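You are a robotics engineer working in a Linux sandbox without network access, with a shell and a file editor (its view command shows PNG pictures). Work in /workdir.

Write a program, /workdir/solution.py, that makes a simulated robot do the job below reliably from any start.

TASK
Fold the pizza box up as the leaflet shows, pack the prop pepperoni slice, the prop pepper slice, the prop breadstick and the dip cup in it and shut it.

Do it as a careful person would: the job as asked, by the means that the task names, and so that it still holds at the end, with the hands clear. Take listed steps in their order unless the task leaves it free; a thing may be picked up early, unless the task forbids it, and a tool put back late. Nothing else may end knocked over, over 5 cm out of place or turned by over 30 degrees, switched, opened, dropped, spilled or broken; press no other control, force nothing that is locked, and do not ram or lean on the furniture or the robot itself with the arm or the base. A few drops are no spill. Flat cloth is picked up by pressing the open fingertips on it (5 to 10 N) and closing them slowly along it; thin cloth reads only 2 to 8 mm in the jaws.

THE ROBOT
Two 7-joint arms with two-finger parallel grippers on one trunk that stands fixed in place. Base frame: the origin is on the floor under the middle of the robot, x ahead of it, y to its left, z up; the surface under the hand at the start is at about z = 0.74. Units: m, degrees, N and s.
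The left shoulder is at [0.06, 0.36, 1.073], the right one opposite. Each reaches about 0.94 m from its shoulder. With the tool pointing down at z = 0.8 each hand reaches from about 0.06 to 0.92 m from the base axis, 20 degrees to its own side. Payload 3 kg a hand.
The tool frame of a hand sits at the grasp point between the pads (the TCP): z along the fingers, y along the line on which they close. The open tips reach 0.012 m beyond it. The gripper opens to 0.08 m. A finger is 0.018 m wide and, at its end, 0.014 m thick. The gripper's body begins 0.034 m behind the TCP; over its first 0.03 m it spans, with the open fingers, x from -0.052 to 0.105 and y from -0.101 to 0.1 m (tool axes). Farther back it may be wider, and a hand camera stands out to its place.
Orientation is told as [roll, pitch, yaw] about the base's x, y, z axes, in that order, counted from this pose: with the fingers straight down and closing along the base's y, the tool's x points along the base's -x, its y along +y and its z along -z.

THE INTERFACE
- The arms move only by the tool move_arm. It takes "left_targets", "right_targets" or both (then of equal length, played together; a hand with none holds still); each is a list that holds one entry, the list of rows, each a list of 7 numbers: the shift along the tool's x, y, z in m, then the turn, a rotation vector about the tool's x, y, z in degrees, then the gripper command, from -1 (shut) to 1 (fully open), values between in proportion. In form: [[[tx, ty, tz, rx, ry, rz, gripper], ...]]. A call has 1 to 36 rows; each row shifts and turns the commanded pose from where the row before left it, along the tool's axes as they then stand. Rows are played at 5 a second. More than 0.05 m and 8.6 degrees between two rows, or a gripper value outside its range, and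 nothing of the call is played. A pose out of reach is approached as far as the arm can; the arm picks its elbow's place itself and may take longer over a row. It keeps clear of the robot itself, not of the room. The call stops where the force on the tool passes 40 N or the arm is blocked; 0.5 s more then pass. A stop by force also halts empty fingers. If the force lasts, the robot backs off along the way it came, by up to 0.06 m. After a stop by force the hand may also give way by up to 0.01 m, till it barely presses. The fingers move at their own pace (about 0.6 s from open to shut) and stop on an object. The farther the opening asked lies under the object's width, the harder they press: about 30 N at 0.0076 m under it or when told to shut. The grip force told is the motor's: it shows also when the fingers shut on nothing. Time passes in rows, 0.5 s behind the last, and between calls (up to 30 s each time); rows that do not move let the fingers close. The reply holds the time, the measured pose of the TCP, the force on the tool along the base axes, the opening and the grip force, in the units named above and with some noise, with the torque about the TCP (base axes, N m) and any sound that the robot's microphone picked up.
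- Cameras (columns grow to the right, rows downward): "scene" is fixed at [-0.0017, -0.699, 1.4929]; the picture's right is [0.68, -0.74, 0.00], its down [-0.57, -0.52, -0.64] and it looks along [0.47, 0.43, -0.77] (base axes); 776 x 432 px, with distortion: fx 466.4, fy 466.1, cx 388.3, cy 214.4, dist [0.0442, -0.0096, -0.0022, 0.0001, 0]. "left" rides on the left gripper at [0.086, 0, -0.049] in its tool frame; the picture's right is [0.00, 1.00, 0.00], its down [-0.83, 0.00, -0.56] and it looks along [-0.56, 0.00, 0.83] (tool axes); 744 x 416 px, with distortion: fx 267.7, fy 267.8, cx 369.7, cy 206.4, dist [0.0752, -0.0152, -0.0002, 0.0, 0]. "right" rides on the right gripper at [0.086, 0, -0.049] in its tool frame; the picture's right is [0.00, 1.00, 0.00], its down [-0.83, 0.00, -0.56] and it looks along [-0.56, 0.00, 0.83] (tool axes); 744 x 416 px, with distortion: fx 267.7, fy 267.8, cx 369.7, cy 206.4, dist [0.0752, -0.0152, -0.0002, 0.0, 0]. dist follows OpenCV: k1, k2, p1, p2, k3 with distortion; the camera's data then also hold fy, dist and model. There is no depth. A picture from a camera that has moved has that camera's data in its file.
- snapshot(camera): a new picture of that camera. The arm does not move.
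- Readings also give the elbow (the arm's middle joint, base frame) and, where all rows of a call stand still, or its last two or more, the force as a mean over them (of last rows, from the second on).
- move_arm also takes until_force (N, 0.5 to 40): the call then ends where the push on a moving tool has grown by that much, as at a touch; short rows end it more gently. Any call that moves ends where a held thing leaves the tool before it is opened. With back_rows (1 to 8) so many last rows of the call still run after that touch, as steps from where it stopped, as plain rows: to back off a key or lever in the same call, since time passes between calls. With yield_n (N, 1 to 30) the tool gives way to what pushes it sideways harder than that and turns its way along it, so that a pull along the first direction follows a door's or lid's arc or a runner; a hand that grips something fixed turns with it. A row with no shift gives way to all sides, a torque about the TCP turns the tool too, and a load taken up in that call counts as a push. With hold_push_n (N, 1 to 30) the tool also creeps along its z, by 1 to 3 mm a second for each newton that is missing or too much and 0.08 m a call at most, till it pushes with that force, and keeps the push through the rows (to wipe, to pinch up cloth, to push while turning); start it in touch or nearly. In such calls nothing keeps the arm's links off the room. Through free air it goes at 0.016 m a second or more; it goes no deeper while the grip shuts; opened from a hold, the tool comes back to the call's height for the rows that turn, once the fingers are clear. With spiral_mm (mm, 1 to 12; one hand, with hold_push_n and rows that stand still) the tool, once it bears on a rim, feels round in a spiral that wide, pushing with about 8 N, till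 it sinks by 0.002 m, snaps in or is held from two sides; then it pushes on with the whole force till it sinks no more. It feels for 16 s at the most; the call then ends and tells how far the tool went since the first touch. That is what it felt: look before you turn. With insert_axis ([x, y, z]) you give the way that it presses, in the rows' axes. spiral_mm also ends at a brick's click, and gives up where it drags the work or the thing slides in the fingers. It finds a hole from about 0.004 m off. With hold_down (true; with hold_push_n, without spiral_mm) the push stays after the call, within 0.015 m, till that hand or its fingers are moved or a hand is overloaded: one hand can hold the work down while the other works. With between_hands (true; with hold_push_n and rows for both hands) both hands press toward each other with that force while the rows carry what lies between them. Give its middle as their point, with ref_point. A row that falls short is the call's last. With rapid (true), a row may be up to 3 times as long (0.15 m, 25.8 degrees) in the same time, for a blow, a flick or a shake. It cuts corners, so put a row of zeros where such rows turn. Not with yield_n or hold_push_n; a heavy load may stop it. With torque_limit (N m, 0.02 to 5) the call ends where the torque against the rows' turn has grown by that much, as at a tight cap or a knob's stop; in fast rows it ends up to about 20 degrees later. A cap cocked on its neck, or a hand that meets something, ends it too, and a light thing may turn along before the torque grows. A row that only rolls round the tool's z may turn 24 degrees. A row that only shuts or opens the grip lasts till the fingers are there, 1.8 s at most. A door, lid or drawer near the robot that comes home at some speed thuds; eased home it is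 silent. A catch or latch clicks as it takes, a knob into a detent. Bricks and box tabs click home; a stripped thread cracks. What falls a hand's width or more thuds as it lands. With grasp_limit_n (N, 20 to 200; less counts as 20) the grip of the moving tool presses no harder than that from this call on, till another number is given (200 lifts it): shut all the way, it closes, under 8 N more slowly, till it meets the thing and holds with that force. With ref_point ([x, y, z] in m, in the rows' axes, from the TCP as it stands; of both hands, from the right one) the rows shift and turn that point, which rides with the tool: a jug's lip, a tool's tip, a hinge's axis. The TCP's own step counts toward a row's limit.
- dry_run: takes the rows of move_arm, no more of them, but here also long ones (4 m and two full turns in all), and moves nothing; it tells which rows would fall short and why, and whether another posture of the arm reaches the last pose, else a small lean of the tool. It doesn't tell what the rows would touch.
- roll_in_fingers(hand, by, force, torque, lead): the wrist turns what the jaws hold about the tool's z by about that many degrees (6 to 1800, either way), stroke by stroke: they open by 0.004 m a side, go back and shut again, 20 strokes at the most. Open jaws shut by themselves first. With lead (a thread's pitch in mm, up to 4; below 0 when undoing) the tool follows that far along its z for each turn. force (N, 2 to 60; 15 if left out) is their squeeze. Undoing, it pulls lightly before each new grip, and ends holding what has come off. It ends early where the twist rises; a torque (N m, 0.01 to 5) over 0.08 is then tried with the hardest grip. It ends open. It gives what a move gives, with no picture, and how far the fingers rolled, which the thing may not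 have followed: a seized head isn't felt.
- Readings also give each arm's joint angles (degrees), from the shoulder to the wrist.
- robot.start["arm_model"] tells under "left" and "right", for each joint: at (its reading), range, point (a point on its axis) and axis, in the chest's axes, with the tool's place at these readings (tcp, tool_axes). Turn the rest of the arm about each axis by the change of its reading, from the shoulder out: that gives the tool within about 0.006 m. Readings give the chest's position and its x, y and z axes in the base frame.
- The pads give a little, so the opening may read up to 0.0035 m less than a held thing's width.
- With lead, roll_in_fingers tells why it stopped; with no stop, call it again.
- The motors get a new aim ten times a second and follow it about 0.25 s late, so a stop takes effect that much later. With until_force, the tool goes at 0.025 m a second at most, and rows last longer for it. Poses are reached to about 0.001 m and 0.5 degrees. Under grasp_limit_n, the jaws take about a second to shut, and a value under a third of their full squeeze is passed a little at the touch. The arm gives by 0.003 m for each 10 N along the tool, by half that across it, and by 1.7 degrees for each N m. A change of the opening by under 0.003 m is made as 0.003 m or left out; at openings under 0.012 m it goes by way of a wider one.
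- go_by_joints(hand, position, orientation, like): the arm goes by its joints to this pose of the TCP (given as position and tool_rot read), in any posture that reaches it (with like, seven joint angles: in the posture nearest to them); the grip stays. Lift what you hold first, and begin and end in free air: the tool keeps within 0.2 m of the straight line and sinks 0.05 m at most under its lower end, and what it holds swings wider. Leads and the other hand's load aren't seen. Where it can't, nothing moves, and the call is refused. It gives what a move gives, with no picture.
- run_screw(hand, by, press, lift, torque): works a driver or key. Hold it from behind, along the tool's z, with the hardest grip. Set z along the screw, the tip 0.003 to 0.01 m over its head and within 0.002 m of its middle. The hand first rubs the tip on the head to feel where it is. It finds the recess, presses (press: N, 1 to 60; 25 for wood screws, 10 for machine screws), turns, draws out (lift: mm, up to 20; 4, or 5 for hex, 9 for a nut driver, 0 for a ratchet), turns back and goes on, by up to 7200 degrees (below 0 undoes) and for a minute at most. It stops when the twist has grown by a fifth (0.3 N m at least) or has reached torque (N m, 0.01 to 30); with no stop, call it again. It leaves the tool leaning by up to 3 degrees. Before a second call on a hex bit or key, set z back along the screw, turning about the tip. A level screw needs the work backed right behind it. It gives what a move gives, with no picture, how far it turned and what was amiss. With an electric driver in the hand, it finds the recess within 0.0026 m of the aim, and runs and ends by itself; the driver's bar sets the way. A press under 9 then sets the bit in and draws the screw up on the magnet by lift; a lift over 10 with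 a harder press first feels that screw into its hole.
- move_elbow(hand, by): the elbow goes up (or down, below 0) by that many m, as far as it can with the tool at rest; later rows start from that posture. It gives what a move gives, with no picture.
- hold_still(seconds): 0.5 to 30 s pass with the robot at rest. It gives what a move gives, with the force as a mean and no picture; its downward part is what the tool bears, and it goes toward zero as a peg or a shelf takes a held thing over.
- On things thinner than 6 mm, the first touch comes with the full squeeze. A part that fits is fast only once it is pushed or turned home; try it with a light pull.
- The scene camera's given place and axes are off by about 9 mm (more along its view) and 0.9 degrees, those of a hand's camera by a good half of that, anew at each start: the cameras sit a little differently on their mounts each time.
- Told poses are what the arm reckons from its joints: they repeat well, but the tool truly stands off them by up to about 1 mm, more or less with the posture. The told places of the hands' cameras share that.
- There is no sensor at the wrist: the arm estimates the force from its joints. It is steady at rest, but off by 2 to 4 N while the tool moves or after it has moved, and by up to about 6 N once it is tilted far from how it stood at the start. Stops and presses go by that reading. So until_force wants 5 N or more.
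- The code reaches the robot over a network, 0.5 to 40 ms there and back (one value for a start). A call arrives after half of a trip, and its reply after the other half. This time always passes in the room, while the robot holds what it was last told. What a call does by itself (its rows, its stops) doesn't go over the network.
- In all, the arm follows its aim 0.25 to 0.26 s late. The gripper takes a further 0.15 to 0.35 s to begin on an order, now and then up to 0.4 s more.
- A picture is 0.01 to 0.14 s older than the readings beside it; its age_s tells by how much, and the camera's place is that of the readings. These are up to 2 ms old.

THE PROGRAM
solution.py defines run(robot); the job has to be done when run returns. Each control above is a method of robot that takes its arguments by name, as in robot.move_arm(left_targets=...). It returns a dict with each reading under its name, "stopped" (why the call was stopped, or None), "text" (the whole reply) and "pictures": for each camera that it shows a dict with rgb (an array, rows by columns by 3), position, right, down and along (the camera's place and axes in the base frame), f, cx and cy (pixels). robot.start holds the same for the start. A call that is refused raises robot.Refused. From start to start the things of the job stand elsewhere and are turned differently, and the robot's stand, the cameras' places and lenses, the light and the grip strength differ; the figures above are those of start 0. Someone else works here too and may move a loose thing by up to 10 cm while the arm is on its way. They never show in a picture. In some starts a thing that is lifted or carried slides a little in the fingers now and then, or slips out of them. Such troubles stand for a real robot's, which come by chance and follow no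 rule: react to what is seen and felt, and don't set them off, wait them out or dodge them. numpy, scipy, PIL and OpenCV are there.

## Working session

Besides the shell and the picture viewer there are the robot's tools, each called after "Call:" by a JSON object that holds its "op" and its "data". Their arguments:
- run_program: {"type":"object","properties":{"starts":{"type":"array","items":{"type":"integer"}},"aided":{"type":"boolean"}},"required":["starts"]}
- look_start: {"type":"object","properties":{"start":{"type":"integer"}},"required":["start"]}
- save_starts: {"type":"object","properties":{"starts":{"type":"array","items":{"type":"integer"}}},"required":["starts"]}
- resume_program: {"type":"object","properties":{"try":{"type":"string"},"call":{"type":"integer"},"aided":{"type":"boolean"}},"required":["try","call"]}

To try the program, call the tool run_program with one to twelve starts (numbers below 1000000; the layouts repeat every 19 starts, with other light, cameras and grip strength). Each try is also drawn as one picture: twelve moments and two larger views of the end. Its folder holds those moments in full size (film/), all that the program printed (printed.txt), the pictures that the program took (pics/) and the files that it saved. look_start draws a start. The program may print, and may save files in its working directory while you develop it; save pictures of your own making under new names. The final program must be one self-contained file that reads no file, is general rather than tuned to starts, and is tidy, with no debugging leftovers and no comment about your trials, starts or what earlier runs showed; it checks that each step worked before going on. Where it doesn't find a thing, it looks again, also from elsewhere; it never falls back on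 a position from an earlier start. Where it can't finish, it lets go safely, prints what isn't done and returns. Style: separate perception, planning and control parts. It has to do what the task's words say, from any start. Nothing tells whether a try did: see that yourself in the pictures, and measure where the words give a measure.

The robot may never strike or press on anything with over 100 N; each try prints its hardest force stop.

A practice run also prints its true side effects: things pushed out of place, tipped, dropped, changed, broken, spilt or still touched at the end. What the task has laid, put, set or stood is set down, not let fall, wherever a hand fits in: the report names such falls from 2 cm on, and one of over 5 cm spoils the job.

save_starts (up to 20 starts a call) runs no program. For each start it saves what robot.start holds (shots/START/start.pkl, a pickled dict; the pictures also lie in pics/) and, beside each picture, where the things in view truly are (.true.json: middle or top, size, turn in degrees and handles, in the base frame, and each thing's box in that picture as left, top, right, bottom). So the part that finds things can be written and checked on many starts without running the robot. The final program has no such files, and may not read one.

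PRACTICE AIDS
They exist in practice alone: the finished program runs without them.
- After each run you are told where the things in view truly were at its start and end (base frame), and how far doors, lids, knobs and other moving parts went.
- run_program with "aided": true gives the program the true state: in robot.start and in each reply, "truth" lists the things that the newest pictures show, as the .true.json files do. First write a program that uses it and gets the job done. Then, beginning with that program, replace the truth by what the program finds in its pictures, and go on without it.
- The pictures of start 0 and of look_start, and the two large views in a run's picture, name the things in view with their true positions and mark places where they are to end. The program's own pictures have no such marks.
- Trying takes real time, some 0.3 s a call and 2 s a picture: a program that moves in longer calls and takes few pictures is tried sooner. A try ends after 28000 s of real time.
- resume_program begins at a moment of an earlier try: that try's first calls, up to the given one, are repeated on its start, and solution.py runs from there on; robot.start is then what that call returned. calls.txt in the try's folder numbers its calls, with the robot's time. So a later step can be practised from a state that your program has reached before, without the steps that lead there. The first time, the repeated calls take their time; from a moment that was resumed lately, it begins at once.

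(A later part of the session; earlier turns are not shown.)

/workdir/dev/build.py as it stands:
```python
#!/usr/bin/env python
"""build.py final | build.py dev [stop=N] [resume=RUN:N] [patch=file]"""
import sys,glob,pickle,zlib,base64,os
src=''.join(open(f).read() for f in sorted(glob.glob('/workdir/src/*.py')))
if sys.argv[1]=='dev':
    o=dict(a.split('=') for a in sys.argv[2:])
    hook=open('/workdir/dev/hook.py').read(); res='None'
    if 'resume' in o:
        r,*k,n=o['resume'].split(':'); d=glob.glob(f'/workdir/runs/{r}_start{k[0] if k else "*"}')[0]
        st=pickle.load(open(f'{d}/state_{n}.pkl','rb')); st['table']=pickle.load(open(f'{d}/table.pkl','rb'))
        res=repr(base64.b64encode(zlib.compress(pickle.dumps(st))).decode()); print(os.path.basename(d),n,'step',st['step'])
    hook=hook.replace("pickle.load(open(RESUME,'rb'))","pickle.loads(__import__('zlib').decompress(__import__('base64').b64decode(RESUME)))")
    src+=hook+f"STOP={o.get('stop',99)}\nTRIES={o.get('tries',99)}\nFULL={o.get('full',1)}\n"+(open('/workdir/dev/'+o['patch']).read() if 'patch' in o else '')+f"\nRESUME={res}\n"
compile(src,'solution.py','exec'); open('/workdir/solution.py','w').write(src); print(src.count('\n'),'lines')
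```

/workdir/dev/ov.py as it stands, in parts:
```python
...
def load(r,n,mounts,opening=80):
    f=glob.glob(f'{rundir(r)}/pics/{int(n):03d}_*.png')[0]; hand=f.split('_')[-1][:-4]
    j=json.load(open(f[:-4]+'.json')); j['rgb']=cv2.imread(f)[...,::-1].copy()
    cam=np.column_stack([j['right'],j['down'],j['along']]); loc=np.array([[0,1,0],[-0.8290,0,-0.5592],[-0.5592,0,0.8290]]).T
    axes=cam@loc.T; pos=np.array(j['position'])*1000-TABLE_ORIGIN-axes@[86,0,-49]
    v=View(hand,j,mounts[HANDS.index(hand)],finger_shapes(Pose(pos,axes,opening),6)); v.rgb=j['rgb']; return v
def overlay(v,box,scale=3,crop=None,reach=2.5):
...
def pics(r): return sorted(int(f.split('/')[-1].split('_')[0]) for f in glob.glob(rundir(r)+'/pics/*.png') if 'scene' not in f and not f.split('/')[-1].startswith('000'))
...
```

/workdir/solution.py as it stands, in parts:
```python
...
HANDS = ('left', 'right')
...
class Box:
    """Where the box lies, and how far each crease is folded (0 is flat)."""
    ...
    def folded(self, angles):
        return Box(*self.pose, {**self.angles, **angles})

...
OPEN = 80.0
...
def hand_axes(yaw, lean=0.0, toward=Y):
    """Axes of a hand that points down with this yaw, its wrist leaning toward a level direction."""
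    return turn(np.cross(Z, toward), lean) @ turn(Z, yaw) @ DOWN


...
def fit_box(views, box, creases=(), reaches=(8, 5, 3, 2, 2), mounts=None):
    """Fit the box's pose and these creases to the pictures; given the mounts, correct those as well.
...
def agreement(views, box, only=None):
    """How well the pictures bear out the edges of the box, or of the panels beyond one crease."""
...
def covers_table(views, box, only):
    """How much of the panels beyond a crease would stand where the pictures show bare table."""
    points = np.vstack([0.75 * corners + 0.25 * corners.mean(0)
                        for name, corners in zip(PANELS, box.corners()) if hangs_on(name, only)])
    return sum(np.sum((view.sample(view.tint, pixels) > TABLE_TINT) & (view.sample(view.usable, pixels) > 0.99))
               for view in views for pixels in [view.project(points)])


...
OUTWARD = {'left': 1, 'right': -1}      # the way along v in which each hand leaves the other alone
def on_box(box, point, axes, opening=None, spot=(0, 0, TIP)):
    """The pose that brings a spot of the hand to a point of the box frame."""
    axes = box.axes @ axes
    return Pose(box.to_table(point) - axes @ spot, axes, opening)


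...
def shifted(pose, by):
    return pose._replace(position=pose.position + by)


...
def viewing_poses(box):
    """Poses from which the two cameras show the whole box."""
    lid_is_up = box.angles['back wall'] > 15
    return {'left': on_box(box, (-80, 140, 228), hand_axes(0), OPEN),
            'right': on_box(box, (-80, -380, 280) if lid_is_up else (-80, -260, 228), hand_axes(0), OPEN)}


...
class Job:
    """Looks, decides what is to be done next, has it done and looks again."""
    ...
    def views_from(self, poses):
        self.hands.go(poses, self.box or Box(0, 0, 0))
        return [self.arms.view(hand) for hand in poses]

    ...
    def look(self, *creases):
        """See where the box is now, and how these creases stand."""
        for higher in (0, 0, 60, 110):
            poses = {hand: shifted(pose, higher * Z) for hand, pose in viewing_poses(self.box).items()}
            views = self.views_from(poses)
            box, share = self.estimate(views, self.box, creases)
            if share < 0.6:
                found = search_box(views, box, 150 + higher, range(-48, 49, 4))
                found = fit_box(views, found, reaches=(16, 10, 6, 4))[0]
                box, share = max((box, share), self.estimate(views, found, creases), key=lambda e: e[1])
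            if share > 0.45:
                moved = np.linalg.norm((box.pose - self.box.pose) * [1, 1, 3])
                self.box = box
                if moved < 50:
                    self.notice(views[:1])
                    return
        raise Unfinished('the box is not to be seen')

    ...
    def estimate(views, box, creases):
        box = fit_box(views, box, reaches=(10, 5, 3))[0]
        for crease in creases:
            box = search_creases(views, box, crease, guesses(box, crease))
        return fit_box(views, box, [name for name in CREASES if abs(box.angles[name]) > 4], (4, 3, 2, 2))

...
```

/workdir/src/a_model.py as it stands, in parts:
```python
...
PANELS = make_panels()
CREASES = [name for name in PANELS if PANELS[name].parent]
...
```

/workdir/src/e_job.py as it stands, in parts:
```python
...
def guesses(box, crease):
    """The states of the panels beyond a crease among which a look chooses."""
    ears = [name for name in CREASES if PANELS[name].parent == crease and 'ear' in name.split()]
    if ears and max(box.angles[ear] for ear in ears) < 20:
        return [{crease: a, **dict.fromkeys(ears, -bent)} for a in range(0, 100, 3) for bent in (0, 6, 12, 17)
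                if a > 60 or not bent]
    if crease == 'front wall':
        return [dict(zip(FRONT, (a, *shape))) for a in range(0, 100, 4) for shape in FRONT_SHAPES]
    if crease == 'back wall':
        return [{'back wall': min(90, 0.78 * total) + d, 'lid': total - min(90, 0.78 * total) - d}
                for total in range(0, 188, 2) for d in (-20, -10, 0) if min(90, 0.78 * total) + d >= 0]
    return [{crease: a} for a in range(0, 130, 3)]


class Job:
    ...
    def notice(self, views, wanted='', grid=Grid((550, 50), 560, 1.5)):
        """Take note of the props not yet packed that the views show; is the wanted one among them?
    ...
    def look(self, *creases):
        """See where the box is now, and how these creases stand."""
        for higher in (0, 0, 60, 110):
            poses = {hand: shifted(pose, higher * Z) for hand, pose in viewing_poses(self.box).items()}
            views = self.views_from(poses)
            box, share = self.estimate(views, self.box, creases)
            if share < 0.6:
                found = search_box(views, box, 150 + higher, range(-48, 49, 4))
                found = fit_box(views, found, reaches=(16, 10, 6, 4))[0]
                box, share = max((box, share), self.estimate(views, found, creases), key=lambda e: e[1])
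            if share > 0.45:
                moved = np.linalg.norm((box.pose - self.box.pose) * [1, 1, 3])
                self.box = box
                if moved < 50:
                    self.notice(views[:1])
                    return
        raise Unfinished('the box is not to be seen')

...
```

View /workdir/v/a.png

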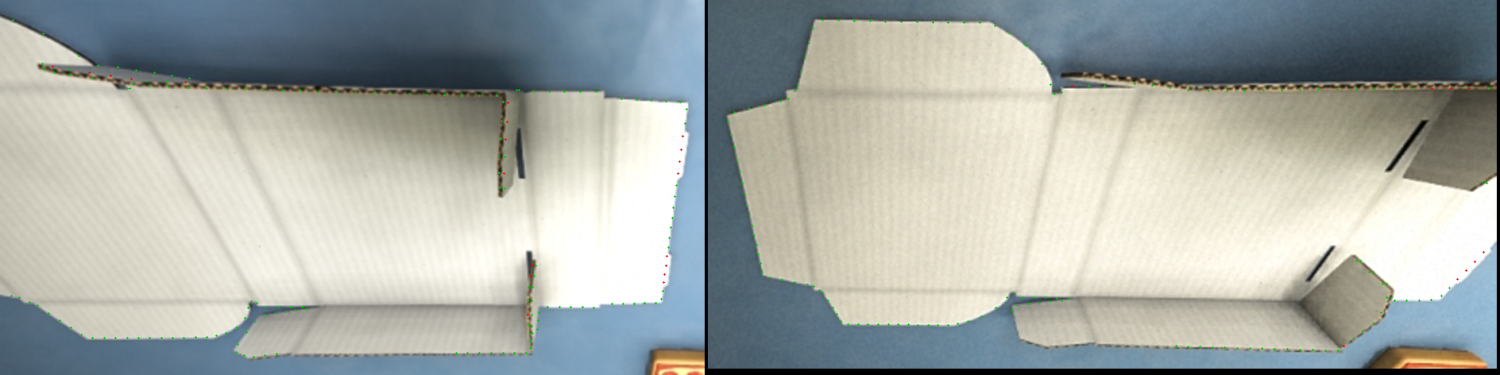

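```bash
cd /workdir && sed -n '/^def survey_poses/,/^def tray_view/p' src/c_planning.py; sed -n '/^def tray_view/,/^def [a-z]*_[a-z]*(.*):$/p' src/c_planning.py | head -12; sed -n '/^def on_box/,/^$/p;/^def hand_axes/,/^$/p;/^def at_ease/,/^$/p;/^def standoff/,/^$/p' src/*.py; grep -n "EAR_HANDS =" src/*.py; for r in 112_start164 112_start159; do python - $r <<'E'
import sys
L=[l.split() for l in open(f'/workdir/runs/{sys.argv[1]}/calls.txt')]
print(' '.join((f'S{l[0]}' if l[3]=='snapshot' else 'H') for i,l in enumerate(L[:330]) if (l[3]=='snapshot' and L[i-1][3]=='snapshot') or (l[3]=='hold_still' and float(l[1])-float(L[i-1][1])>9)))
E
done
```

```text
def survey_poses(wide):
    """Pairs of poses whose pictures cover the table."""
    spread = 130 * wide
    return [{hand: Pose(np.array([x, y + OUTWARD[hand] * spread, 330]), hand_axes(-OUTWARD[hand] * yaw), opening)
             for hand, y in (('left', left), ('right', right))}
            for x, left, right, yaw, opening in (
                (380, 200, -330, 0, 0), (540, 260, -400, 80, OPEN), (520, 200, -330, 165, OPEN))]


def viewing_poses(box):
    """Poses from which the two cameras show the whole box."""
    lid_is_up = box.angles['back wall'] > 15
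    return {'left': on_box(box, (-80, 140, 228), hand_axes(0), OPEN),
            'right': on_box(box, (-80, -380, 280) if lid_is_up else (-80, -260, 228), hand_axes(0), OPEN)}


def tray_view(box):
def tray_view(box):
    return {**viewing_poses(box), 'left': on_box(box, (0, 0, HOVER), hand_axes(-90), OPEN)}


def calibration_poses(box):
def hand_axes(yaw, lean=0.0, toward=Y):
    """Axes of a hand that points down with this yaw, its wrist leaning toward a level direction."""
    return turn(np.cross(Z, toward), lean) @ turn(Z, yaw) @ DOWN

def on_box(box, point, axes, opening=None, spot=(0, 0, TIP)):
    """The pose that brings a spot of the hand to a point of the box frame."""
    axes = box.axes @ axes
    return Pose(box.to_table(point) - axes @ spot, axes, opening)

def at_ease(hand, pose):
    """The pose moved to where the arm is neither folded up tight nor stretched out."""
    while np.linalg.norm(from_shoulder(hand, pose)[:2]) < 320:
        pose = shifted(pose, 5 * X)
    while np.linalg.norm(from_shoulder(hand, pose)) > 770:
        pose = shifted(pose, -5 * unit(from_shoulder(hand, pose) * [1, 1, 0]))
    return pose

def standoff(pose, table):
    """The pose drawn toward the robot until the hand can turn freely."""
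    while table.fixed_room(pose.position * [1, 1, 0]) < 130 and pose.position[0] > 450:
        pose = shifted(pose, -10 * X)
    return pose

src/c_planning.py:335:EAR_HANDS = {'front': ('left', Pin('right', (0, -152), 0, 0, 70)), 'back': ('right', Pin('left', (0, 152), 0, 0, 70))}
S5 S10 S16 S22 S56 S70 S83 S97 S110 S124 S129 S135 S140 S145 S150 S166 H S192 H S217 H H S242 H S261 H S280 H S299
S5 S11 S16 S21 S37 S51 S64 S78 S83 S89 S94 S100 S105 H S132 H S157 H H S182 H H S207 S263 S274 H S301 H S328
```

```bash
cd /workdir && python - <<'E'
import sys; sys.path.insert(0,'/workdir/dev'); from ed import *
sub(C,'''def tray_view(box):''','''def end_on_poses(box):
    """Poses from which the cameras look along the tray and have its ears face on."""
    return {hand: on_box(box, (0, 150 * OUTWARD[hand], 200), hand_axes(-90 * OUTWARD[hand]), OPEN) for hand in HANDS}


def tray_view(box):''')
sub(J,'''            poses = {hand: shifted(pose, higher * Z) for hand, pose in viewing_poses(self.box).items()}
            views = self.views_from(poses)
''','''            rounds = [viewing_poses(self.box)] + [end_on_poses(self.box)] * any('ear' in c.split() for c in creases)
            views = [view for poses in rounds
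                     for view in self.views_from({hand: shifted(pose, higher * Z) for hand, pose in poses.items()})]
''')
E
python dev/build.py final; cat >> solution.py <<'E'


def run(robot):
    job = Job(robot)
    job.box = Box(502, -96, 0).folded({'near wall': 85, 'far wall': 85})
    job.views_from(viewing_poses(job.box))
    job.views_from(end_on_poses(job.box))
    print([np.round(job.arms.reading[h + '_joint angles']) for h in HANDS])
E
```

```text
2053 lines
```

Call:
{"op": "resume_program", "data": {"try": "112_start164", "call": 242}}

```text
start 164: the program ran to its end; ended at 426 s after 10 calls; force stops 0; side effects: none; picture: runs/113_start164/film.png
truly, at the start (base frame, m): pizza box middle [0.569, -0.284, 0.741], turned 141.0 degrees; prop pepperoni slice middle [0.519, 0.084, 0.751], turned 74.0 degrees; pizza box inside top [0.568, -0.286, 0.743], turned 141.0 degrees; prop pepper slice middle [0.689, -0.009, 0.751], turned -73.0 degrees; prop breadstick middle [0.794, 0.099, 0.751], turned -15.0 degrees; dip cup middle [0.591, 0.23, 0.753], turned -57.0 degrees; pizza box back wall middle [0.492, -0.379, 0.741], turned to -0.0 degrees (shut 90.0, open 0.0); pizza box left side middle [0.66, -0.358, 0.741], turned to 0.0 degrees (shut 90.0, open 0.0); pizza box right side middle [0.477, -0.211, 0.741], turned to 0.0 degrees (shut 90.0, open 0.0); pizza box left back ear middle [0.584, -0.452, 0.741], turned to 0.0 degrees (shut 90.0, open 0.0); pizza box right back ear middle [0.401, -0.306, 0.741], turned to 0.0 degrees (shut 90.0, open 0.0); pizza box front wall middle [0.645, -0.189, 0.741], turned to -0.0 degrees (shut 90.0, open 0.0); pizza box wall top middle [0.663, -0.166, 0.741], turned to -0.0 degrees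 (shut 90.0, open 0.0); pizza box lid middle [0.419, -0.471, 0.741], turned to 0.0 degrees (shut 90.0, open 0.0); pizza box left front ear middle [0.737, -0.262, 0.741], turned to -0.0 degrees (shut 90.0, open 0.0); pizza box right front ear middle [0.554, -0.115, 0.741], turned to -0.0 degrees (shut 90.0, open 0.0)
truly, at the end (base frame, m): pizza box middle [0.503, -0.097, 0.742], turned -180.0 degrees; prop pepperoni slice middle [0.674, 0.141, 0.751], turned -1.0 degrees; pizza box inside top [0.503, -0.099, 0.743], turned -180.0 degrees; prop pepper slice middle [0.762, 0.225, 0.751], turned -10.0 degrees; prop breadstick middle [0.794, 0.099, 0.751], turned -15.0 degrees; dip cup middle [0.646, 0.261, 0.753], turned -147.0 degrees; pizza box left front ear middle [0.568, -0.002, 0.771], turned to 87.6 degrees (shut 90.0, open 0.0); pizza box right front ear middle [0.435, -0.004, 0.772], turned to 88.6 degrees (shut 90.0, open 0.0); pizza box wall top middle [0.502, 0.054, 0.742], turned to 0.5 degrees (shut 90.0, open 0.0); pizza box inner wall middle [0.501, 0.083, 0.742], turned to 0.3 degrees (shut 90.0, open 0.0); pizza box back wall middle [0.504, -0.219, 0.742], turned to 0.0 degrees (shut 90.0, open 0.0); pizza box right back ear middle [0.404, -0.219, 0.766], turned to -7.3 degrees (shut 90.0, open 0.0); pizza box front wall middle [0.502, 0.025, 0.742], turned to -0.0 degrees (shut 90.0, open 0.0); pizza box left back ear middle [0.605, -0.217, 0.766], turned to -11.8 degrees (shut 90.0, open 0.0); pizza box lid middle [0.504, -0.336, 0.742], turned to -0.0 degrees (shut 90.0, open 0.0); pizza box right lid wing middle [0.397, -0.34, 0.742], turned to 0.1 degrees (shut 90.0, open 0.0)
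truly, parts that move: pizza box back wall turns from 90 (shut) to 0 (open) degrees: -0 at the start, -0 to 0.4 on the way, 0 at the end; pizza box left side turns from 90 (shut) to 0 (open) degrees: 0 at the start, 0 to 145.9 on the way, 81.7 at the end; pizza box right side turns from 90 (shut) to 0 (open) degrees: 0 at the start, -0.1 to 143.3 on the way, 80.1 at the end; pizza box left back ear turns from 90 (shut) to 0 (open) degrees: 0 at the start, -27.1 to 0.1 on the way, -11.8 at the end; pizza box right back ear turns from 90 (shut) to 0 (open) degrees: 0 at the start, -19.9 to 0.1 on the way, -7.3 at the end; pizza box front wall turns from 90 (shut) to 0 (open) degrees: -0 at the start, -0 to -0 on the way, -0 at the end; pizza box wall top turns from 90 (shut) to 0 (open) degrees: -0 at the start, -0 to 0.5 on the way, 0.5 at the end; pizza box lid turns from 90 (shut) to 0 (open) degrees: 0 at the start, -0.1 to 0 on the way, -0 at the end
[array([ 32.,   8.,   2., 128.,  -1.,  45., -55.]), array([ 29.,  -5., -15., 144.,  -2.,  41., -74.])]
```

Call:
{"op": "resume_program", "data": {"try": "112_start164", "call": 217}}

```text
start 164: the program ran to its end; ended at 367 s after 10 calls; force stops 0; side effects: none; picture: runs/114_start164/film.png
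truly, at the start (base frame, m): pizza box middle [0.569, -0.284, 0.741], turned 141.0 degrees; prop pepperoni slice middle [0.519, 0.084, 0.751], turned 74.0 degrees; pizza box inside top [0.568, -0.286, 0.743], turned 141.0 degrees; prop pepper slice middle [0.689, -0.009, 0.751], turned -73.0 degrees; prop breadstick middle [0.794, 0.099, 0.751], turned -15.0 degrees; dip cup middle [0.591, 0.23, 0.753], turned -57.0 degrees; pizza box back wall middle [0.492, -0.379, 0.741], turned to -0.0 degrees (shut 90.0, open 0.0); pizza box left side middle [0.66, -0.358, 0.741], turned to 0.0 degrees (shut 90.0, open 0.0); pizza box right side middle [0.477, -0.211, 0.741], turned to 0.0 degrees (shut 90.0, open 0.0); pizza box left back ear middle [0.584, -0.452, 0.741], turned to 0.0 degrees (shut 90.0, open 0.0); pizza box right back ear middle [0.401, -0.306, 0.741], turned to 0.0 degrees (shut 90.0, open 0.0); pizza box front wall middle [0.645, -0.189, 0.741], turned to -0.0 degrees (shut 90.0, open 0.0); pizza box wall top middle [0.663, -0.166, 0.741], turned to -0.0 degrees (shut 90.0, open 0.0); pizza box lid middle [0.419, -0.471, 0.741], turned to 0.0 degrees (shut 90.0, open 0.0); pizza box left front ear middle [0.737, -0.262, 0.741], turned to -0.0 degrees (shut 90.0, open 0.0); pizza box right front ear middle [0.554, -0.115, 0.741], turned to -0.0 degrees (shut 90.0, open 0.0)
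truly, at the end (base frame, m): pizza box middle [0.503, -0.097, 0.741], turned -180.0 degrees; prop pepperoni slice middle [0.674, 0.141, 0.751], turned -1.0 degrees; pizza box inside top [0.503, -0.099, 0.743], turned -180.0 degrees; prop pepper slice middle [0.762, 0.225, 0.751], turned -10.0 degrees; prop breadstick middle [0.794, 0.099, 0.751], turned -15.0 degrees; dip cup middle [0.646, 0.261, 0.753], turned -147.0 degrees; pizza box wall top middle [0.502, 0.054, 0.742], turned to -0.0 degrees (shut 90.0, open 0.0); pizza box right front ear middle [0.405, 0.024, 0.767], turned to -7.4 degrees (shut 90.0, open 0.0); pizza box right back ear middle [0.407, -0.219, 0.767], turned to -7.4 degrees (shut 90.0, open 0.0); pizza box left front ear middle [0.601, 0.026, 0.767], turned to -11.8 degrees (shut 90.0, open 0.0); pizza box inner wall middle [0.502, 0.083, 0.742], turned to -0.0 degrees (shut 90.0, open 0.0); pizza box front wall middle [0.502, 0.025, 0.742], turned to 0.0 degrees (shut 90.0, open 0.0); pizza box back wall middle [0.504, -0.219, 0.742], turned to 0.1 degrees (shut 90.0, open 0.0); pizza box left back ear middle [0.603, -0.217, 0.767], turned to -11.8 degrees (shut 90.0, open 0.0); pizza box lid middle [0.505, -0.336, 0.742], turned to -0.1 degrees (shut 90.0, open 0.0); pizza box right lid wing middle [0.398, -0.341, 0.742], turned to 0.0 degrees (shut 90.0, open 0.0)
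truly, parts that move: pizza box back wall turns from 90 (shut) to 0 (open) degrees: -0 at the start, -0 to 0.2 on the way, 0.1 at the end; pizza box left side turns from 90 (shut) to 0 (open) degrees: 0 at the start, 0 to 145.9 on the way, 86.5 at the end; pizza box right side turns from 90 (shut) to 0 (open) degrees: 0 at the start, -0.1 to 143.3 on the way, 84.9 at the end; pizza box left back ear turns from 90 (shut) to 0 (open) degrees: 0 at the start, -27.1 to 0.1 on the way, -11.8 at the end; pizza box right back ear turns from 90 (shut) to 0 (open) degrees: 0 at the start, -19.9 to 0.1 on the way, -7.4 at the end; pizza box front wall turns from 90 (shut) to 0 (open) degrees: -0 at the start, -0 to -0 on the way, 0 at the end; pizza box wall top turns from 90 (shut) to 0 (open) degrees: -0 at the start, -0 to -0 on the way, -0 at the end; pizza box lid turns from 90 (shut) to 0 (open) degrees: 0 at the start, -0.1 to 0 on the way, -0.1 at the end
[array([ 37.,   8.,  -2., 128.,   1.,  45., -56.]), array([ 30.,  -5., -15., 144.,  -2.,  41., -74.])]
```

```bash
cd /workdir && cp dev/final_112.py solution.py && cat > dev/t164c.py <<'E'
import sys,time; sys.path.insert(0,'/workdir/dev')
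from ov import *
m,pose,ang=pickle.load(open('/tmp/b164.pkl','rb'))
sc=lambda vs,b,c: agreement(vs,b,c)-2*covers_table(vs,b,c)
b0=Box(503,-95.4,0.6).folded({'near wall': 85, 'far wall': 87, 'far back ear': -11, 'far front ear': -11})
ears=['far front ear','near front ear']; ims=[]
for r in ('113:164','114:164'):
    vs=[load(r,k,m) for k in pics(r)[-4:]]
    for use in (vs[:2],vs):
        t=time.time(); b,s=Job.estimate(use,b0,ears); print(r,len(use),b.pose,round(s,2),{k:round(v) for k,v in b.angles.items() if abs(v)>1},f'{time.time()-t:.1f}s')
        b1=fit_box(use,b0,reaches=(10,5,3))[0]
        for e in ears: print('  ',e,' '.join('%d:%.0f'%(a,sc(use,b1.folded({e:a}),e)) for a in (-12,-7,0,15,30,45,60,75,81,84,87,90,93,99)))
    ims.append(np.hstack([overlay(v,b,1,(0,0,744,416)) for v in vs[2:]]))
cv2.imwrite('v/a.png',np.vstack(ims))
E
python dev/t164c.py
```

```text
113:164 2 [502.9 -95.5   0.6] 0.85 {'near wall': 80, 'near front ear': 90, 'far wall': 82, 'far back ear': -12, 'far front ear': 88} 0.6s
   far front ear -12:-22 -7:-22 0:-20 15:-15 30:-14 45:-9 60:-9 75:-1 81:-1 84:-3 87:2 90:6 93:6 99:-3
   near front ear -12:-15 -7:-11 0:-6 15:-4 30:-4 45:-3 60:-4 75:-3 81:-1 84:-1 87:2 90:7 93:3 99:-2
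113:164 4 [502.9 -95.4   0.6] 0.87 {'near wall': 80, 'near front ear': 90, 'far wall': 81, 'far back ear': -12, 'far front ear': 89} 1.2s
   far front ear -12:-43 -7:-43 0:-40 15:-28 30:-24 45:-16 60:-14 75:-7 81:-3 84:1 87:10 90:18 93:8 99:-4
   near front ear -12:-28 -7:-26 0:-18 15:-20 30:-10 45:-6 60:-6 75:-7 81:-1 84:3 87:4 90:12 93:10 99:-2
114:164 2 [503.1 -95.5   0.6] 0.84 {'near wall': 85, 'far wall': 87, 'far back ear': -11, 'far front ear': -11} 0.6s
   far front ear -12:19 -7:7 0:-7 15:-6 30:-9 45:-8 60:-8 75:-8 81:-10 84:-10 87:-10 90:-9 93:-10 99:-12
   near front ear -12:-0 -7:11 0:-2 15:-3 30:-4 45:-4 60:-4 75:-1 81:1 84:-2 87:-4 90:-4 93:-4 99:-5
114:164 4 [503.2 -95.5   0.6] 0.84 {'near wall': 85, 'near front ear': 81, 'far wall': 86, 'far back ear': -11, 'far front ear': -12} 1.2s
   far front ear -12:32 -7:-1 0:-20 15:-15 30:-17 45:-14 60:-16 75:-17 81:-18 84:-20 87:-16 90:-16 93:-16 99:-18
   near front ear -12:1 -7:24 0:-13 15:-13 30:-11 45:-8 60:-12 75:-8 81:-7 84:-10 87:-10 90:-10 93:-12 99:-11
```

View /workdir/v/a.png

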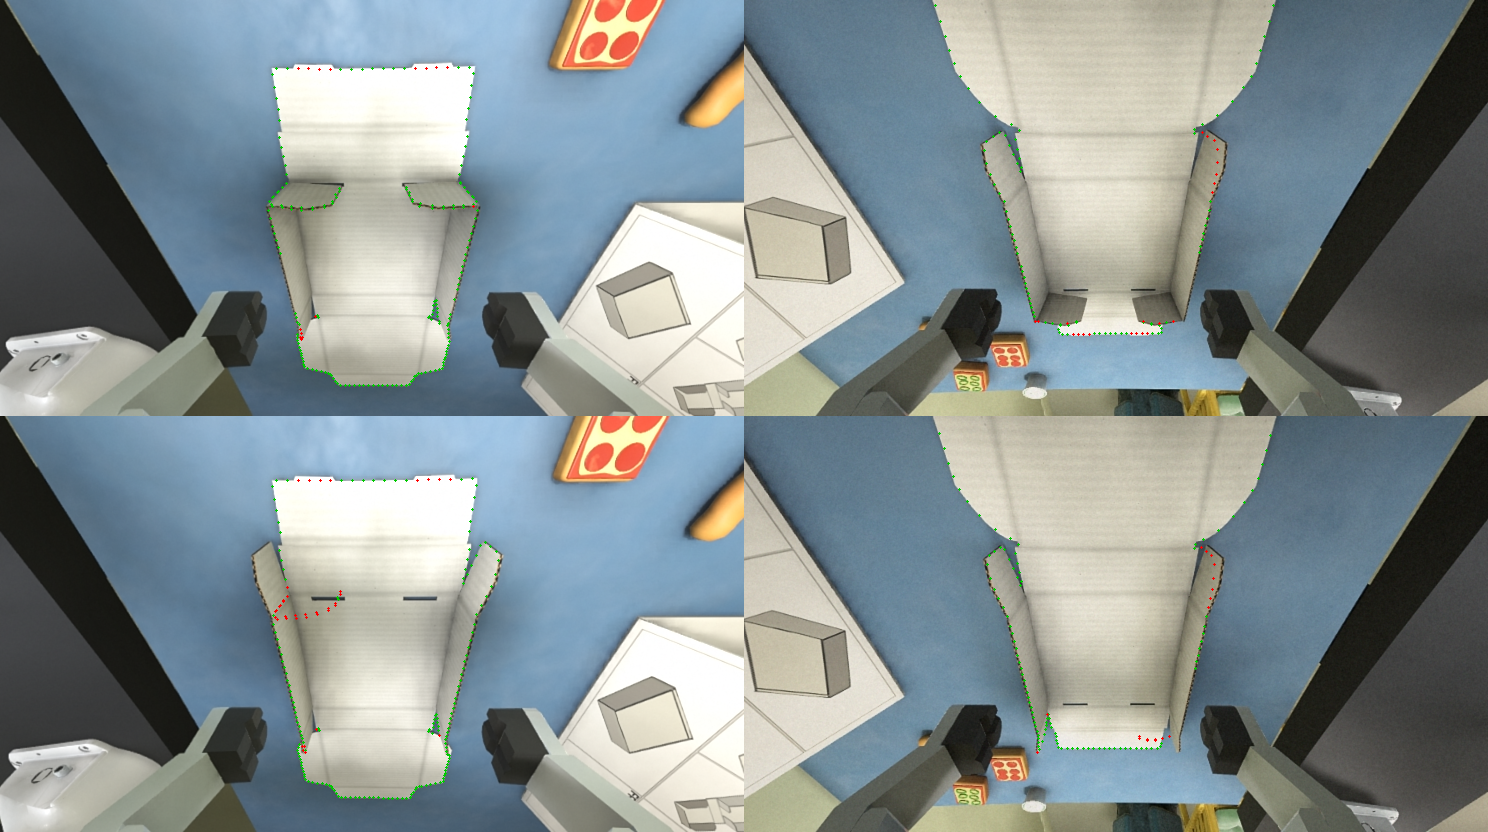

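```bash
cd /workdir && grep -n "'ear'" src/*.py; sed -n '/^def hangs_on/,/^$/p' src/a_model.py; python - <<'E'
import sys; sys.path.insert(0,'/workdir/dev'); from ed import *
sub(J,'''            rounds = [viewing_poses(self.box)] + [end_on_poses(self.box)] * any('ear' in c.split() for c in creases)
''','''            rounds = [end_on_poses(self.box)] * any(crease in EARS for crease in creases) + [viewing_poses(self.box)]
''')
sub(J,'''self.notice(views[:1])''','''self.notice(views[-2:-1])''')
sub(J,'''[name for name in CREASES if PANELS[name].parent == crease and 'ear' in name.split()]''','''[name for name in EARS if PANELS[name].parent == crease]''')
sub(J,'''    return [{crease: a} for a in range(0, 130, 3)]''','''    return [{crease: a} for a in range(-18 if crease in EARS else 0, 130, 3)]''')
E
grep -n "^CREASES" -A3 src/a_model.py; grep -n "views\[-2:-1\]" -B18 src/e_job.py | head -24
```

```text
src/e_job.py:11:LEAST_ANGLE = {'wall': 74, 'ear': 72, 'flap': 70, 'wing': 88}
src/e_job.py:16:    ears = [name for name in CREASES if PANELS[name].parent == crease and 'ear' in name.split()]
src/e_job.py:100:            rounds = [viewing_poses(self.box)] + [end_on_poses(self.box)] * any('ear' in c.split() for c in creases)
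def hangs_on(name, ancestor):
    return name is not None and (name == ancestor or hangs_on(PANELS[name].parent, ancestor))

118:CREASES = [name for name in PANELS if PANELS[name].parent]
119-
120-
121-def hangs_on(name, ancestor):
94-            raise Setback('the close views of the blank do not agree')
95-        self.box = box
96-
97-    def look(self, *creases):
98-        """See where the box is now, and how these creases stand."""
99-        for higher in (0, 0, 60, 110):
100-            rounds = [end_on_poses(self.box)] * any(crease in EARS for crease in creases) + [viewing_poses(self.box)]
101-            views = [view for poses in rounds
102-                     for view in self.views_from({hand: shifted(pose, higher * Z) for hand, pose in poses.items()})]
103-            box, share = self.estimate(views, self.box, creases)
104-            if share < 0.6:
105-                found = search_box(views, box, 150 + higher, range(-48, 49, 4))
106-                found = fit_box(views, found, reaches=(16, 10, 6, 4))[0]
107-                box, share = max((box, share), self.estimate(views, found, creases), key=lambda e: e[1])
108-            if share > 0.45:
109-                moved = np.linalg.norm((box.pose - self.box.pose) * [1, 1, 3])
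110-                self.box = box
111-                if moved < 50:
112:                    self.notice(views[-2:-1])
```

```bash
cd /workdir && python - <<'E'
import sys; sys.path.insert(0,'/workdir/dev'); from ed import *
sub(A,'''CREASES = [name for name in PANELS if PANELS[name].parent]
''','''CREASES = [name for name in PANELS if PANELS[name].parent]
EARS = [name for name in CREASES if name.endswith(' ear')]
''')
E
grep -n "EARS" src/*.py | cut -c1-110; python dev/t164c.py | grep -v "^  "; python dev/build.py final && python dev/lint.py; awk 'length>120' solution.py | wc -l; cp solution.py dev/final_115.py
```

```text
src/a_model.py:119:EARS = [name for name in CREASES if name.endswith(' ear')]
src/e_job.py:16:    ears = [name for name in EARS if PANELS[name].parent == crease]
src/e_job.py:25:    return [{crease: a} for a in range(-18 if crease in EARS else 0, 130, 3)]
src/e_job.py:100:            rounds = [end_on_poses(self.box)] * any(crease in EARS for crease in creases) + [
113:164 2 [502.9 -95.5   0.6] 0.85 {'near wall': 80, 'near front ear': 90, 'far wall': 82, 'far back ear': -12, 'far front ear': 88} 0.6s
113:164 4 [502.9 -95.4   0.6] 0.87 {'near wall': 80, 'near front ear': 90, 'far wall': 81, 'far back ear': -12, 'far front ear': 89} 1.2s
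114:164 2 [503.1 -95.5   0.6] 0.88 {'near wall': 85, 'near front ear': -8, 'far wall': 87, 'far back ear': -11, 'far front ear': -11} 0.6s
114:164 4 [503.2 -95.5   0.6] 0.9 {'near wall': 85, 'near front ear': -8, 'far wall': 86, 'far back ear': -11, 'far front ear': -12} 1.2s
2054 lines
unused def run
undefined set()
0
```

View /workdir/v/packed112.png

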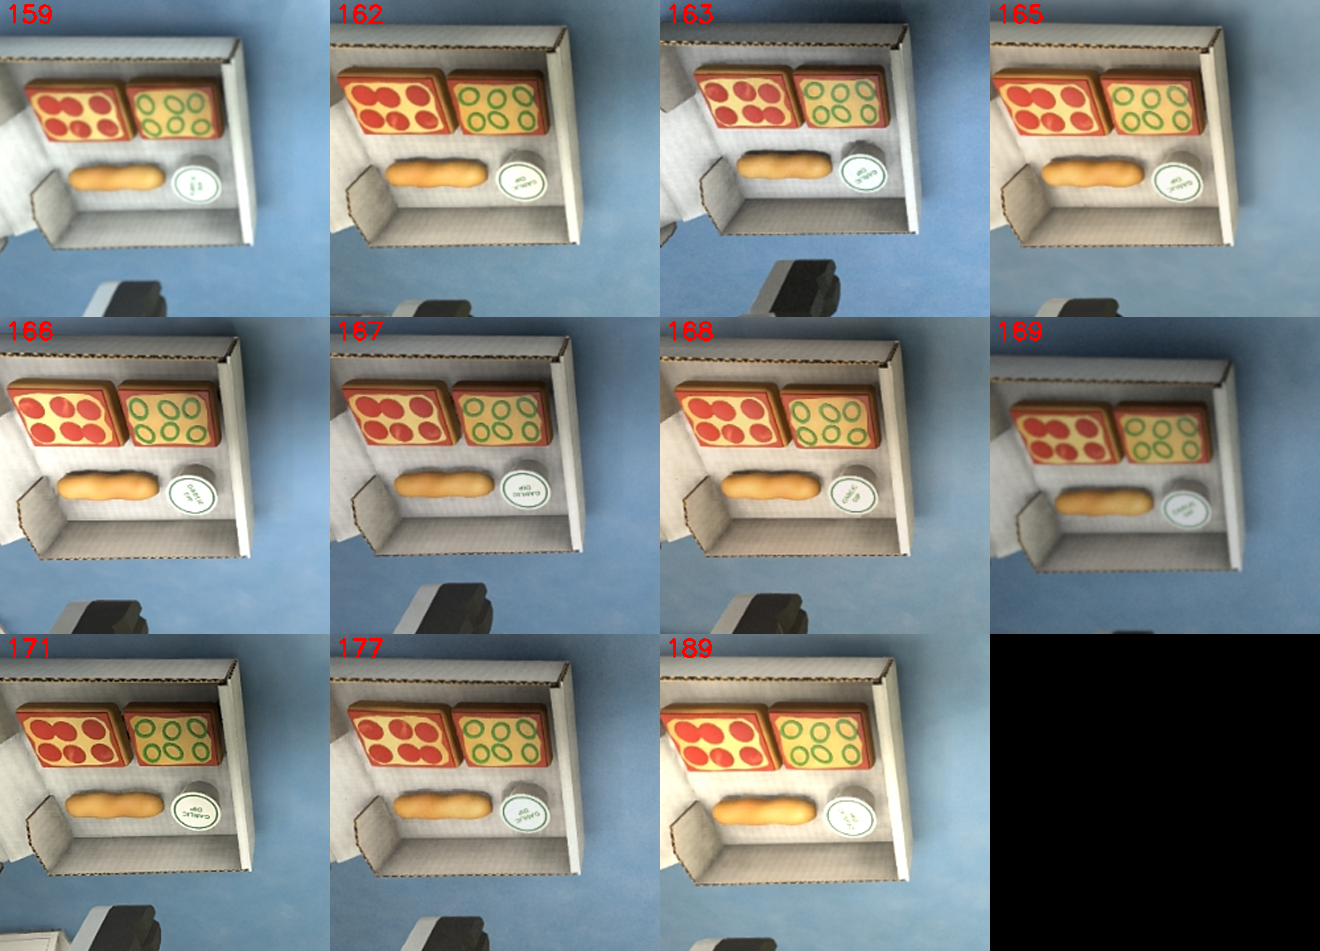

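```bash
cd /workdir && python - <<'E'
import glob,collections
pat=collections.defaultdict(list)
for d in sorted(glob.glob('runs/*')):
    r=d.split('/')[1]
    if r[:3] not in ('099','100','103','104','105','112'): continue
    L=[l.split() for l in open(d+'/calls.txt')]
    s=''
    for i,l in enumerate(L):
        if i and l[3]=='snapshot' and L[i-1][3]=='snapshot': s+='s'
        elif l[3]=='hold_still':
            dt=float(l[1])-float(L[i-1][1]); s+='H' if dt>6 else 'p' if dt>2.8 else 'w'
    import re
    s=s[s.index('p'):] if 'p' in s else s
    s=re.sub('w+','w',re.sub('s+','s',s))
    pat[s].append(r.replace('_start',':'))
for k,v in pat.items(): print(k,len(v),v if len(v)<8 else '')
E
```

```text
pHspHsHHsHHswspHspHspHsHsHs 56 
pHspHsHHsHHswspHspHspHsHs 3 ['099:105', '103:113', '103:132']
pHspHsHHsHsHHswspHspHspHsHs 1 ['100:113']
pHspHsHHsHHswspHspHspHsHswsHs 1 ['103:128']
pHspHsHHsHsHsHs 1 ['112:164']
```

Call:
{"op": "run_program", "data": {"starts": [164,172,173,174,175,176,178,179,180,183,184,187]}}

```text
start 164: the program ran to its end; ended at 918 s after 498 calls; force stops 0; side effects: none; picture: runs/115_start164/film.png
truly, at the start (base frame, m): pizza box middle [0.569, -0.284, 0.741], turned 141.0 degrees; prop pepperoni slice middle [0.519, 0.084, 0.751], turned 74.0 degrees; pizza box inside top [0.568, -0.286, 0.743], turned 141.0 degrees; prop pepper slice middle [0.689, -0.009, 0.751], turned -73.0 degrees; prop breadstick middle [0.794, 0.099, 0.751], turned -15.0 degrees; dip cup middle [0.591, 0.23, 0.753], turned -57.0 degrees; pizza box back wall middle [0.492, -0.379, 0.741], turned to -0.0 degrees (shut 90.0, open 0.0); pizza box left side middle [0.66, -0.358, 0.741], turned to 0.0 degrees (shut 90.0, open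 0.0); pizza box right side middle [0.477, -0.211, 0.741], turned to 0.0 degrees (shut 90.0, open 0.0); pizza box left back ear middle [0.584, -0.452, 0.741], turned to 0.0 degrees (shut 90.0, open 0.0); pizza box right back ear middle [0.401, -0.306, 0.741], turned to 0.0 degrees (shut 90.0, open 0.0); pizza box front wall middle [0.645, -0.189, 0.741], turned to -0.0 degrees (shut 90.0, open 0.0); pizza box wall top middle [0.663, -0.166, 0.741], turned to -0.0 degrees (shut 90.0, open 0.0); pizza box lid middle [0.419, -0.471, 0.741], turned to 0.0 degrees (shut 90.0, open 0.0); pizza box left front ear middle [0.737, -0.262, 0.741], turned to -0.0 degrees (shut 90.0, open 0.0); pizza box right front ear middle [0.554, -0.115, 0.741], turned to -0.0 degrees (shut 90.0, open 0.0)
truly, at the end (base frame, m): pizza box middle [0.495, 0.095, 0.741], turned -178.0 degrees; prop pepperoni slice middle [0.462, 0.053, 0.754], turned 2.0 degrees; pizza box inside top [0.495, 0.093, 0.743], turned -178.0 degrees; prop pepper slice middle [0.458, 0.132, 0.754], turned -178.0 degrees; prop breadstick middle [0.545, 0.091, 0.754], turned 3.0 degrees; dip cup middle [0.646, 0.261, 0.753], turned -56.0 degrees; pizza box left front ear middle [0.554, 0.191, 0.768], turned to 89.6 degrees (shut 90.0, open 0.0); pizza box wall top middle [0.492, 0.188, 0.793], turned to 84.6 degrees (shut 90.0, open 0.0); pizza box front wall middle [0.492, 0.192, 0.767], turned to 89.5 degrees (shut 90.0, open 0.0); pizza box inner wall middle [0.492, 0.185, 0.768], turned to 94.6 degrees (shut 90.0, open 0.0); pizza box lid flap middle [0.504, -0.146, 0.93], turned to 78.5 degrees (shut 90.0, open 0.0); pizza box left side middle [0.587, 0.098, 0.767], turned to 88.9 degrees (shut 90.0, open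 0.0); pizza box right lid wing middle [0.417, -0.09, 0.859], turned to 94.9 degrees (shut 90.0, open 0.0); pizza box lid middle [0.502, -0.1, 0.844], turned to 10.3 degrees (shut 90.0, open 0.0); pizza box right side middle [0.403, 0.092, 0.767], turned to 89.3 degrees (shut 90.0, open 0.0); pizza box left back ear middle [0.562, 0.004, 0.768], turned to 89.3 degrees (shut 90.0, open 0.0)
truly, parts that move: pizza box back wall turns from 90 (shut) to 0 (open) degrees: -0 at the start, -0.9 to 39.6 on the way, 39.3 at the end; pizza box left side turns from 90 (shut) to 0 (open) degrees: 0 at the start, 0 to 146.7 on the way, 88.9 at the end; pizza box right side turns from 90 (shut) to 0 (open) degrees: 0 at the start, 0 to 141.5 on the way, 89.3 at the end; pizza box left back ear turns from 90 (shut) to 0 (open) degrees: 0 at the start, -27.9 to 150.1 on the way, 89.3 at the end; pizza box right back ear turns from 90 (shut) to 0 (open) degrees: 0 at the start, -14.3 to 151 on the way, 89.7 at the end; pizza box front wall turns from 90 (shut) to 0 (open) degrees: -0 at the start, -0 to 91.2 on the way, 89.5 at the end; pizza box wall top turns from 90 (shut) to 0 (open) degrees: -0 at the start, -0 to 97.9 on the way, 84.6 at the end; pizza box lid turns from 90 (shut) to 0 (open) degrees: 0 at the start, -1.6 to 26.6 on the way, 10.3 at the end
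pack the pepper slice: stopped in row 8 (left hand): the held thing left the tool; the commanded pose is now the measured one
Stopped: there is no room in the tray for the dip cup. Not done: pack the props, shut the box.

start 172: the program ran to its end; ended at 902 s after 477 calls; force stops 0; side effects: none; picture: runs/115_start172/film.png
truly, at the start (base frame, m): pizza box middle [0.555, -0.224, 0.741], turned 174.0 degrees; prop pepperoni slice middle [0.566, 0.167, 0.751], turned 0.0 degrees; pizza box inside top [0.554, -0.226, 0.743], turned 174.0 degrees; prop pepper slice middle [0.709, 0.087, 0.751], turned -121.0 degrees; prop breadstick middle [0.54, 0.056, 0.751], turned -166.0 degrees; dip cup middle [0.737, 0.233, 0.753], turned -179.0 degrees; pizza box left back ear middle [0.659, -0.357, 0.741], turned to 0.0 degrees (shut 90.0, open 0.0); pizza box back wall middle [0.542, -0.346, 0.741], turned to -0.0 degrees (shut 90.0, open 0.0); pizza box left side middle [0.671, -0.236, 0.741], turned to 0.0 degrees (shut 90.0, open 0.0); pizza box inner wall middle [0.573, -0.046, 0.741], turned to 0.0 degrees (shut 90.0, open 0.0); pizza box left lid wing middle [0.637, -0.477, 0.741], turned to 0.0 degrees (shut 90.0, open 0.0); pizza box lid middle [0.531, -0.462, 0.741], turned to 0.0 degrees (shut 90.0, open 0.0); pizza box wall top middle [0.57, -0.074, 0.741], turned to -0.0 degrees (shut 90.0, open 0.0); pizza box right back ear middle [0.426, -0.334, 0.741], turned to 0.0 degrees (shut 90.0, open 0.0); pizza box right front ear middle [0.45, -0.091, 0.741], turned to -0.0 degrees (shut 90.0, open 0.0); pizza box right side middle [0.438, -0.213, 0.741], turned to 0.0 degrees (shut 90.0, open 0.0)
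truly, at the end (base frame, m): pizza box wall top middle [0.487, 0.186, 0.793], turned to 82.9 degrees (shut 90.0, open 0.0); pizza box right front ear middle [0.425, 0.183, 0.767], turned to 89.6 degrees (shut 90.0, open 0.0); pizza box front wall middle [0.487, 0.19, 0.767], turned to 89.5 degrees (shut 90.0, open 0.0); pizza box inner wall middle [0.487, 0.183, 0.768], turned to 96.2 degrees (shut 90.0, open 0.0); pizza box lid flap middle [0.487, 0.178, 0.765], turned to 85.9 degrees (shut 90.0, open 0.0); pizza box lid middle [0.492, 0.086, 0.789], turned to 93.9 degrees (shut 90.0, open 0.0); pizza box right side middle [0.4, 0.089, 0.767], turned to 89.6 degrees (shut 90.0, open 0.0); pizza box right lid wing middle [0.406, 0.085, 0.769], turned to 94.7 degrees (shut 90.0, open 0.0); pizza box left side middle [0.583, 0.097, 0.767], turned to 89.6 degrees (shut 90.0, open 0.0); pizza box right back ear middle [0.432, -0.003, 0.767], turned to 89.5 degrees (shut 90.0, open 0.0); pizza box back wall middle [0.496, -0.004, 0.767], turned to 88.1 degrees (shut 90.0, open 0.0)
truly, parts that move: pizza box left back ear turns from 90 (shut) to 0 (open) degrees: 0 at the start, -27.9 to 148.8 on the way, 89.4 at the end; pizza box back wall turns from 90 (shut) to 0 (open) degrees: -0 at the start, -0.8 to 90.5 on the way, 88.1 at the end; pizza box left side turns from 90 (shut) to 0 (open) degrees: 0 at the start, -0.1 to 146.6 on the way, 89.6 at the end; pizza box inner wall turns from 90 (shut) to 0 (open) degrees: 0 at the start, 0 to 110.2 on the way, 96.2 at the end; pizza box left lid wing turns from 90 (shut) to 0 (open) degrees: 0 at the start, 0 to 157.2 on the way, 93.6 at the end; pizza box lid turns from 90 (shut) to 0 (open) degrees: 0 at the start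, -1.6 to 94 on the way, 93.9 at the end; pizza box wall top turns from 90 (shut) to 0 (open) degrees: -0 at the start, -0 to 98.1 on the way, 82.9 at the end; pizza box right back ear turns from 90 (shut) to 0 (open) degrees: 0 at the start, -17.3 to 151.2 on the way, 89.5 at the end
The box is folded, packed and shut.

start 173: the program ran to its end; ended at 957 s after 514 calls; force stops 0; side effects: none; picture: runs/115_start173/film.png
truly, at the start (base frame, m): pizza box middle [0.619, -0.096, 0.741], turned 175.0 degrees; prop pepperoni slice middle [0.863, 0.255, 0.751], turned -178.0 degrees; pizza box inside top [0.619, -0.098, 0.743], turned 175.0 degrees; prop pepper slice middle [0.635, 0.196, 0.751], turned -89.0 degrees; prop breadstick middle [0.702, 0.345, 0.751], turned 120.0 degrees; dip cup middle [0.475, 0.23, 0.753], turned 51.0 degrees; pizza box right side middle [0.502, -0.087, 0.741], turned to 0.0 degrees (shut 90.0, open 0.0); pizza box right back ear middle [0.492, -0.208, 0.741], turned to 0.0 degrees (shut 90.0, open 0.0); pizza box back wall middle [0.609, -0.218, 0.741], turned to -0.0 degrees (shut 90.0, open 0.0); pizza box right front ear middle [0.512, 0.035, 0.741], turned to -0.0 degrees (shut 90.0, open 0.0); pizza box right lid wing middle [0.493, -0.329, 0.741], turned to 0.0 degrees (shut 90.0, open 0.0); pizza box front wall middle [0.629, 0.026, 0.741], turned to -0.0 degrees (shut 90.0, open 0.0); pizza box lid middle [0.6, -0.335, 0.741], turned to 0.0 degrees (shut 90.0, open 0.0); pizza box left side middle [0.736, -0.105, 0.741], turned to 0.0 degrees (shut 90.0, open 0.0); pizza box left back ear middle [0.726, -0.227, 0.741], turned to 0.0 degrees (shut 90.0, open 0.0); pizza box wall top middle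 [0.631, 0.055, 0.741], turned to -0.0 degrees (shut 90.0, open 0.0)
truly, at the end (base frame, m): pizza box wall top middle [0.487, 0.188, 0.793], turned to 85.8 degrees (shut 90.0, open 0.0); pizza box right front ear middle [0.424, 0.186, 0.767], turned to 89.6 degrees (shut 90.0, open 0.0); pizza box front wall middle [0.487, 0.191, 0.767], turned to 89.5 degrees (shut 90.0, open 0.0); pizza box inner wall middle [0.487, 0.184, 0.768], turned to 93.4 degrees (shut 90.0, open 0.0); pizza box lid flap middle [0.487, 0.18, 0.765], turned to 88.1 degrees (shut 90.0, open 0.0); pizza box lid middle [0.49, 0.089, 0.789], turned to 92.1 degrees (shut 90.0, open 0.0); pizza box right lid wing middle [0.404, 0.089, 0.769], turned to 95.4 degrees (shut 90.0, open 0.0); pizza box right side middle [0.398, 0.092, 0.767], turned to 89.5 degrees (shut 90.0, open 0.0); pizza box left lid wing middle [0.575, 0.094, 0.769], turned to 94.4 degrees (shut 90.0, open 0.0); pizza box left side middle [0.581, 0.097, 0.767], turned to 89.5 degrees (shut 90.0, open 0.0); pizza box right back ear middle [0.429, -0.001, 0.767], turned to 89.8 degrees (shut 90.0, open 0.0); pizza box back wall middle [0.492, -0.002, 0.767], turned to 89.9 degrees (shut 90.0, open 0.0)
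truly, parts that move: pizza box right side turns from 90 (shut) to 0 (open) degrees: 0 at the start, 0 to 142.3 on the way, 89.5 at the end; pizza box right back ear turns from 90 (shut) to 0 (open) degrees: 0 at the start, -17.2 to 151.3 on the way, 89.8 at the end; pizza box back wall turns from 90 (shut) to 0 (open) degrees: -0 at the start, -0.9 to 90.5 on the way, 89.9 at the end; pizza box right front ear turns from 90 (shut) to 0 (open) degrees: -0 at the start, -17.2 to 149.6 on the way, 89.6 at the end; pizza box right lid wing turns from 90 (shut) to 0 (open) degrees: 0 at the start, 0 to 160 on the way, 95.4 at the end; pizza box front wall turns from 90 (shut) to 0 (open) degrees: -0 at the start, -0 to 91.2 on the way, 89.5 at the end; pizza box lid turns from 90 (shut) to 0 (open) degrees: 0 at the start, -1.6 to 92.1 on the way, 92.1 at the end; pizza box left side turns from 90 (shut) to 0 (open) degrees: 0 at the start, 0 to 146.6 on the way, 89.5 at the end
pack the pepperoni slice: the prop is not where it was seen
The box is folded, packed and shut.

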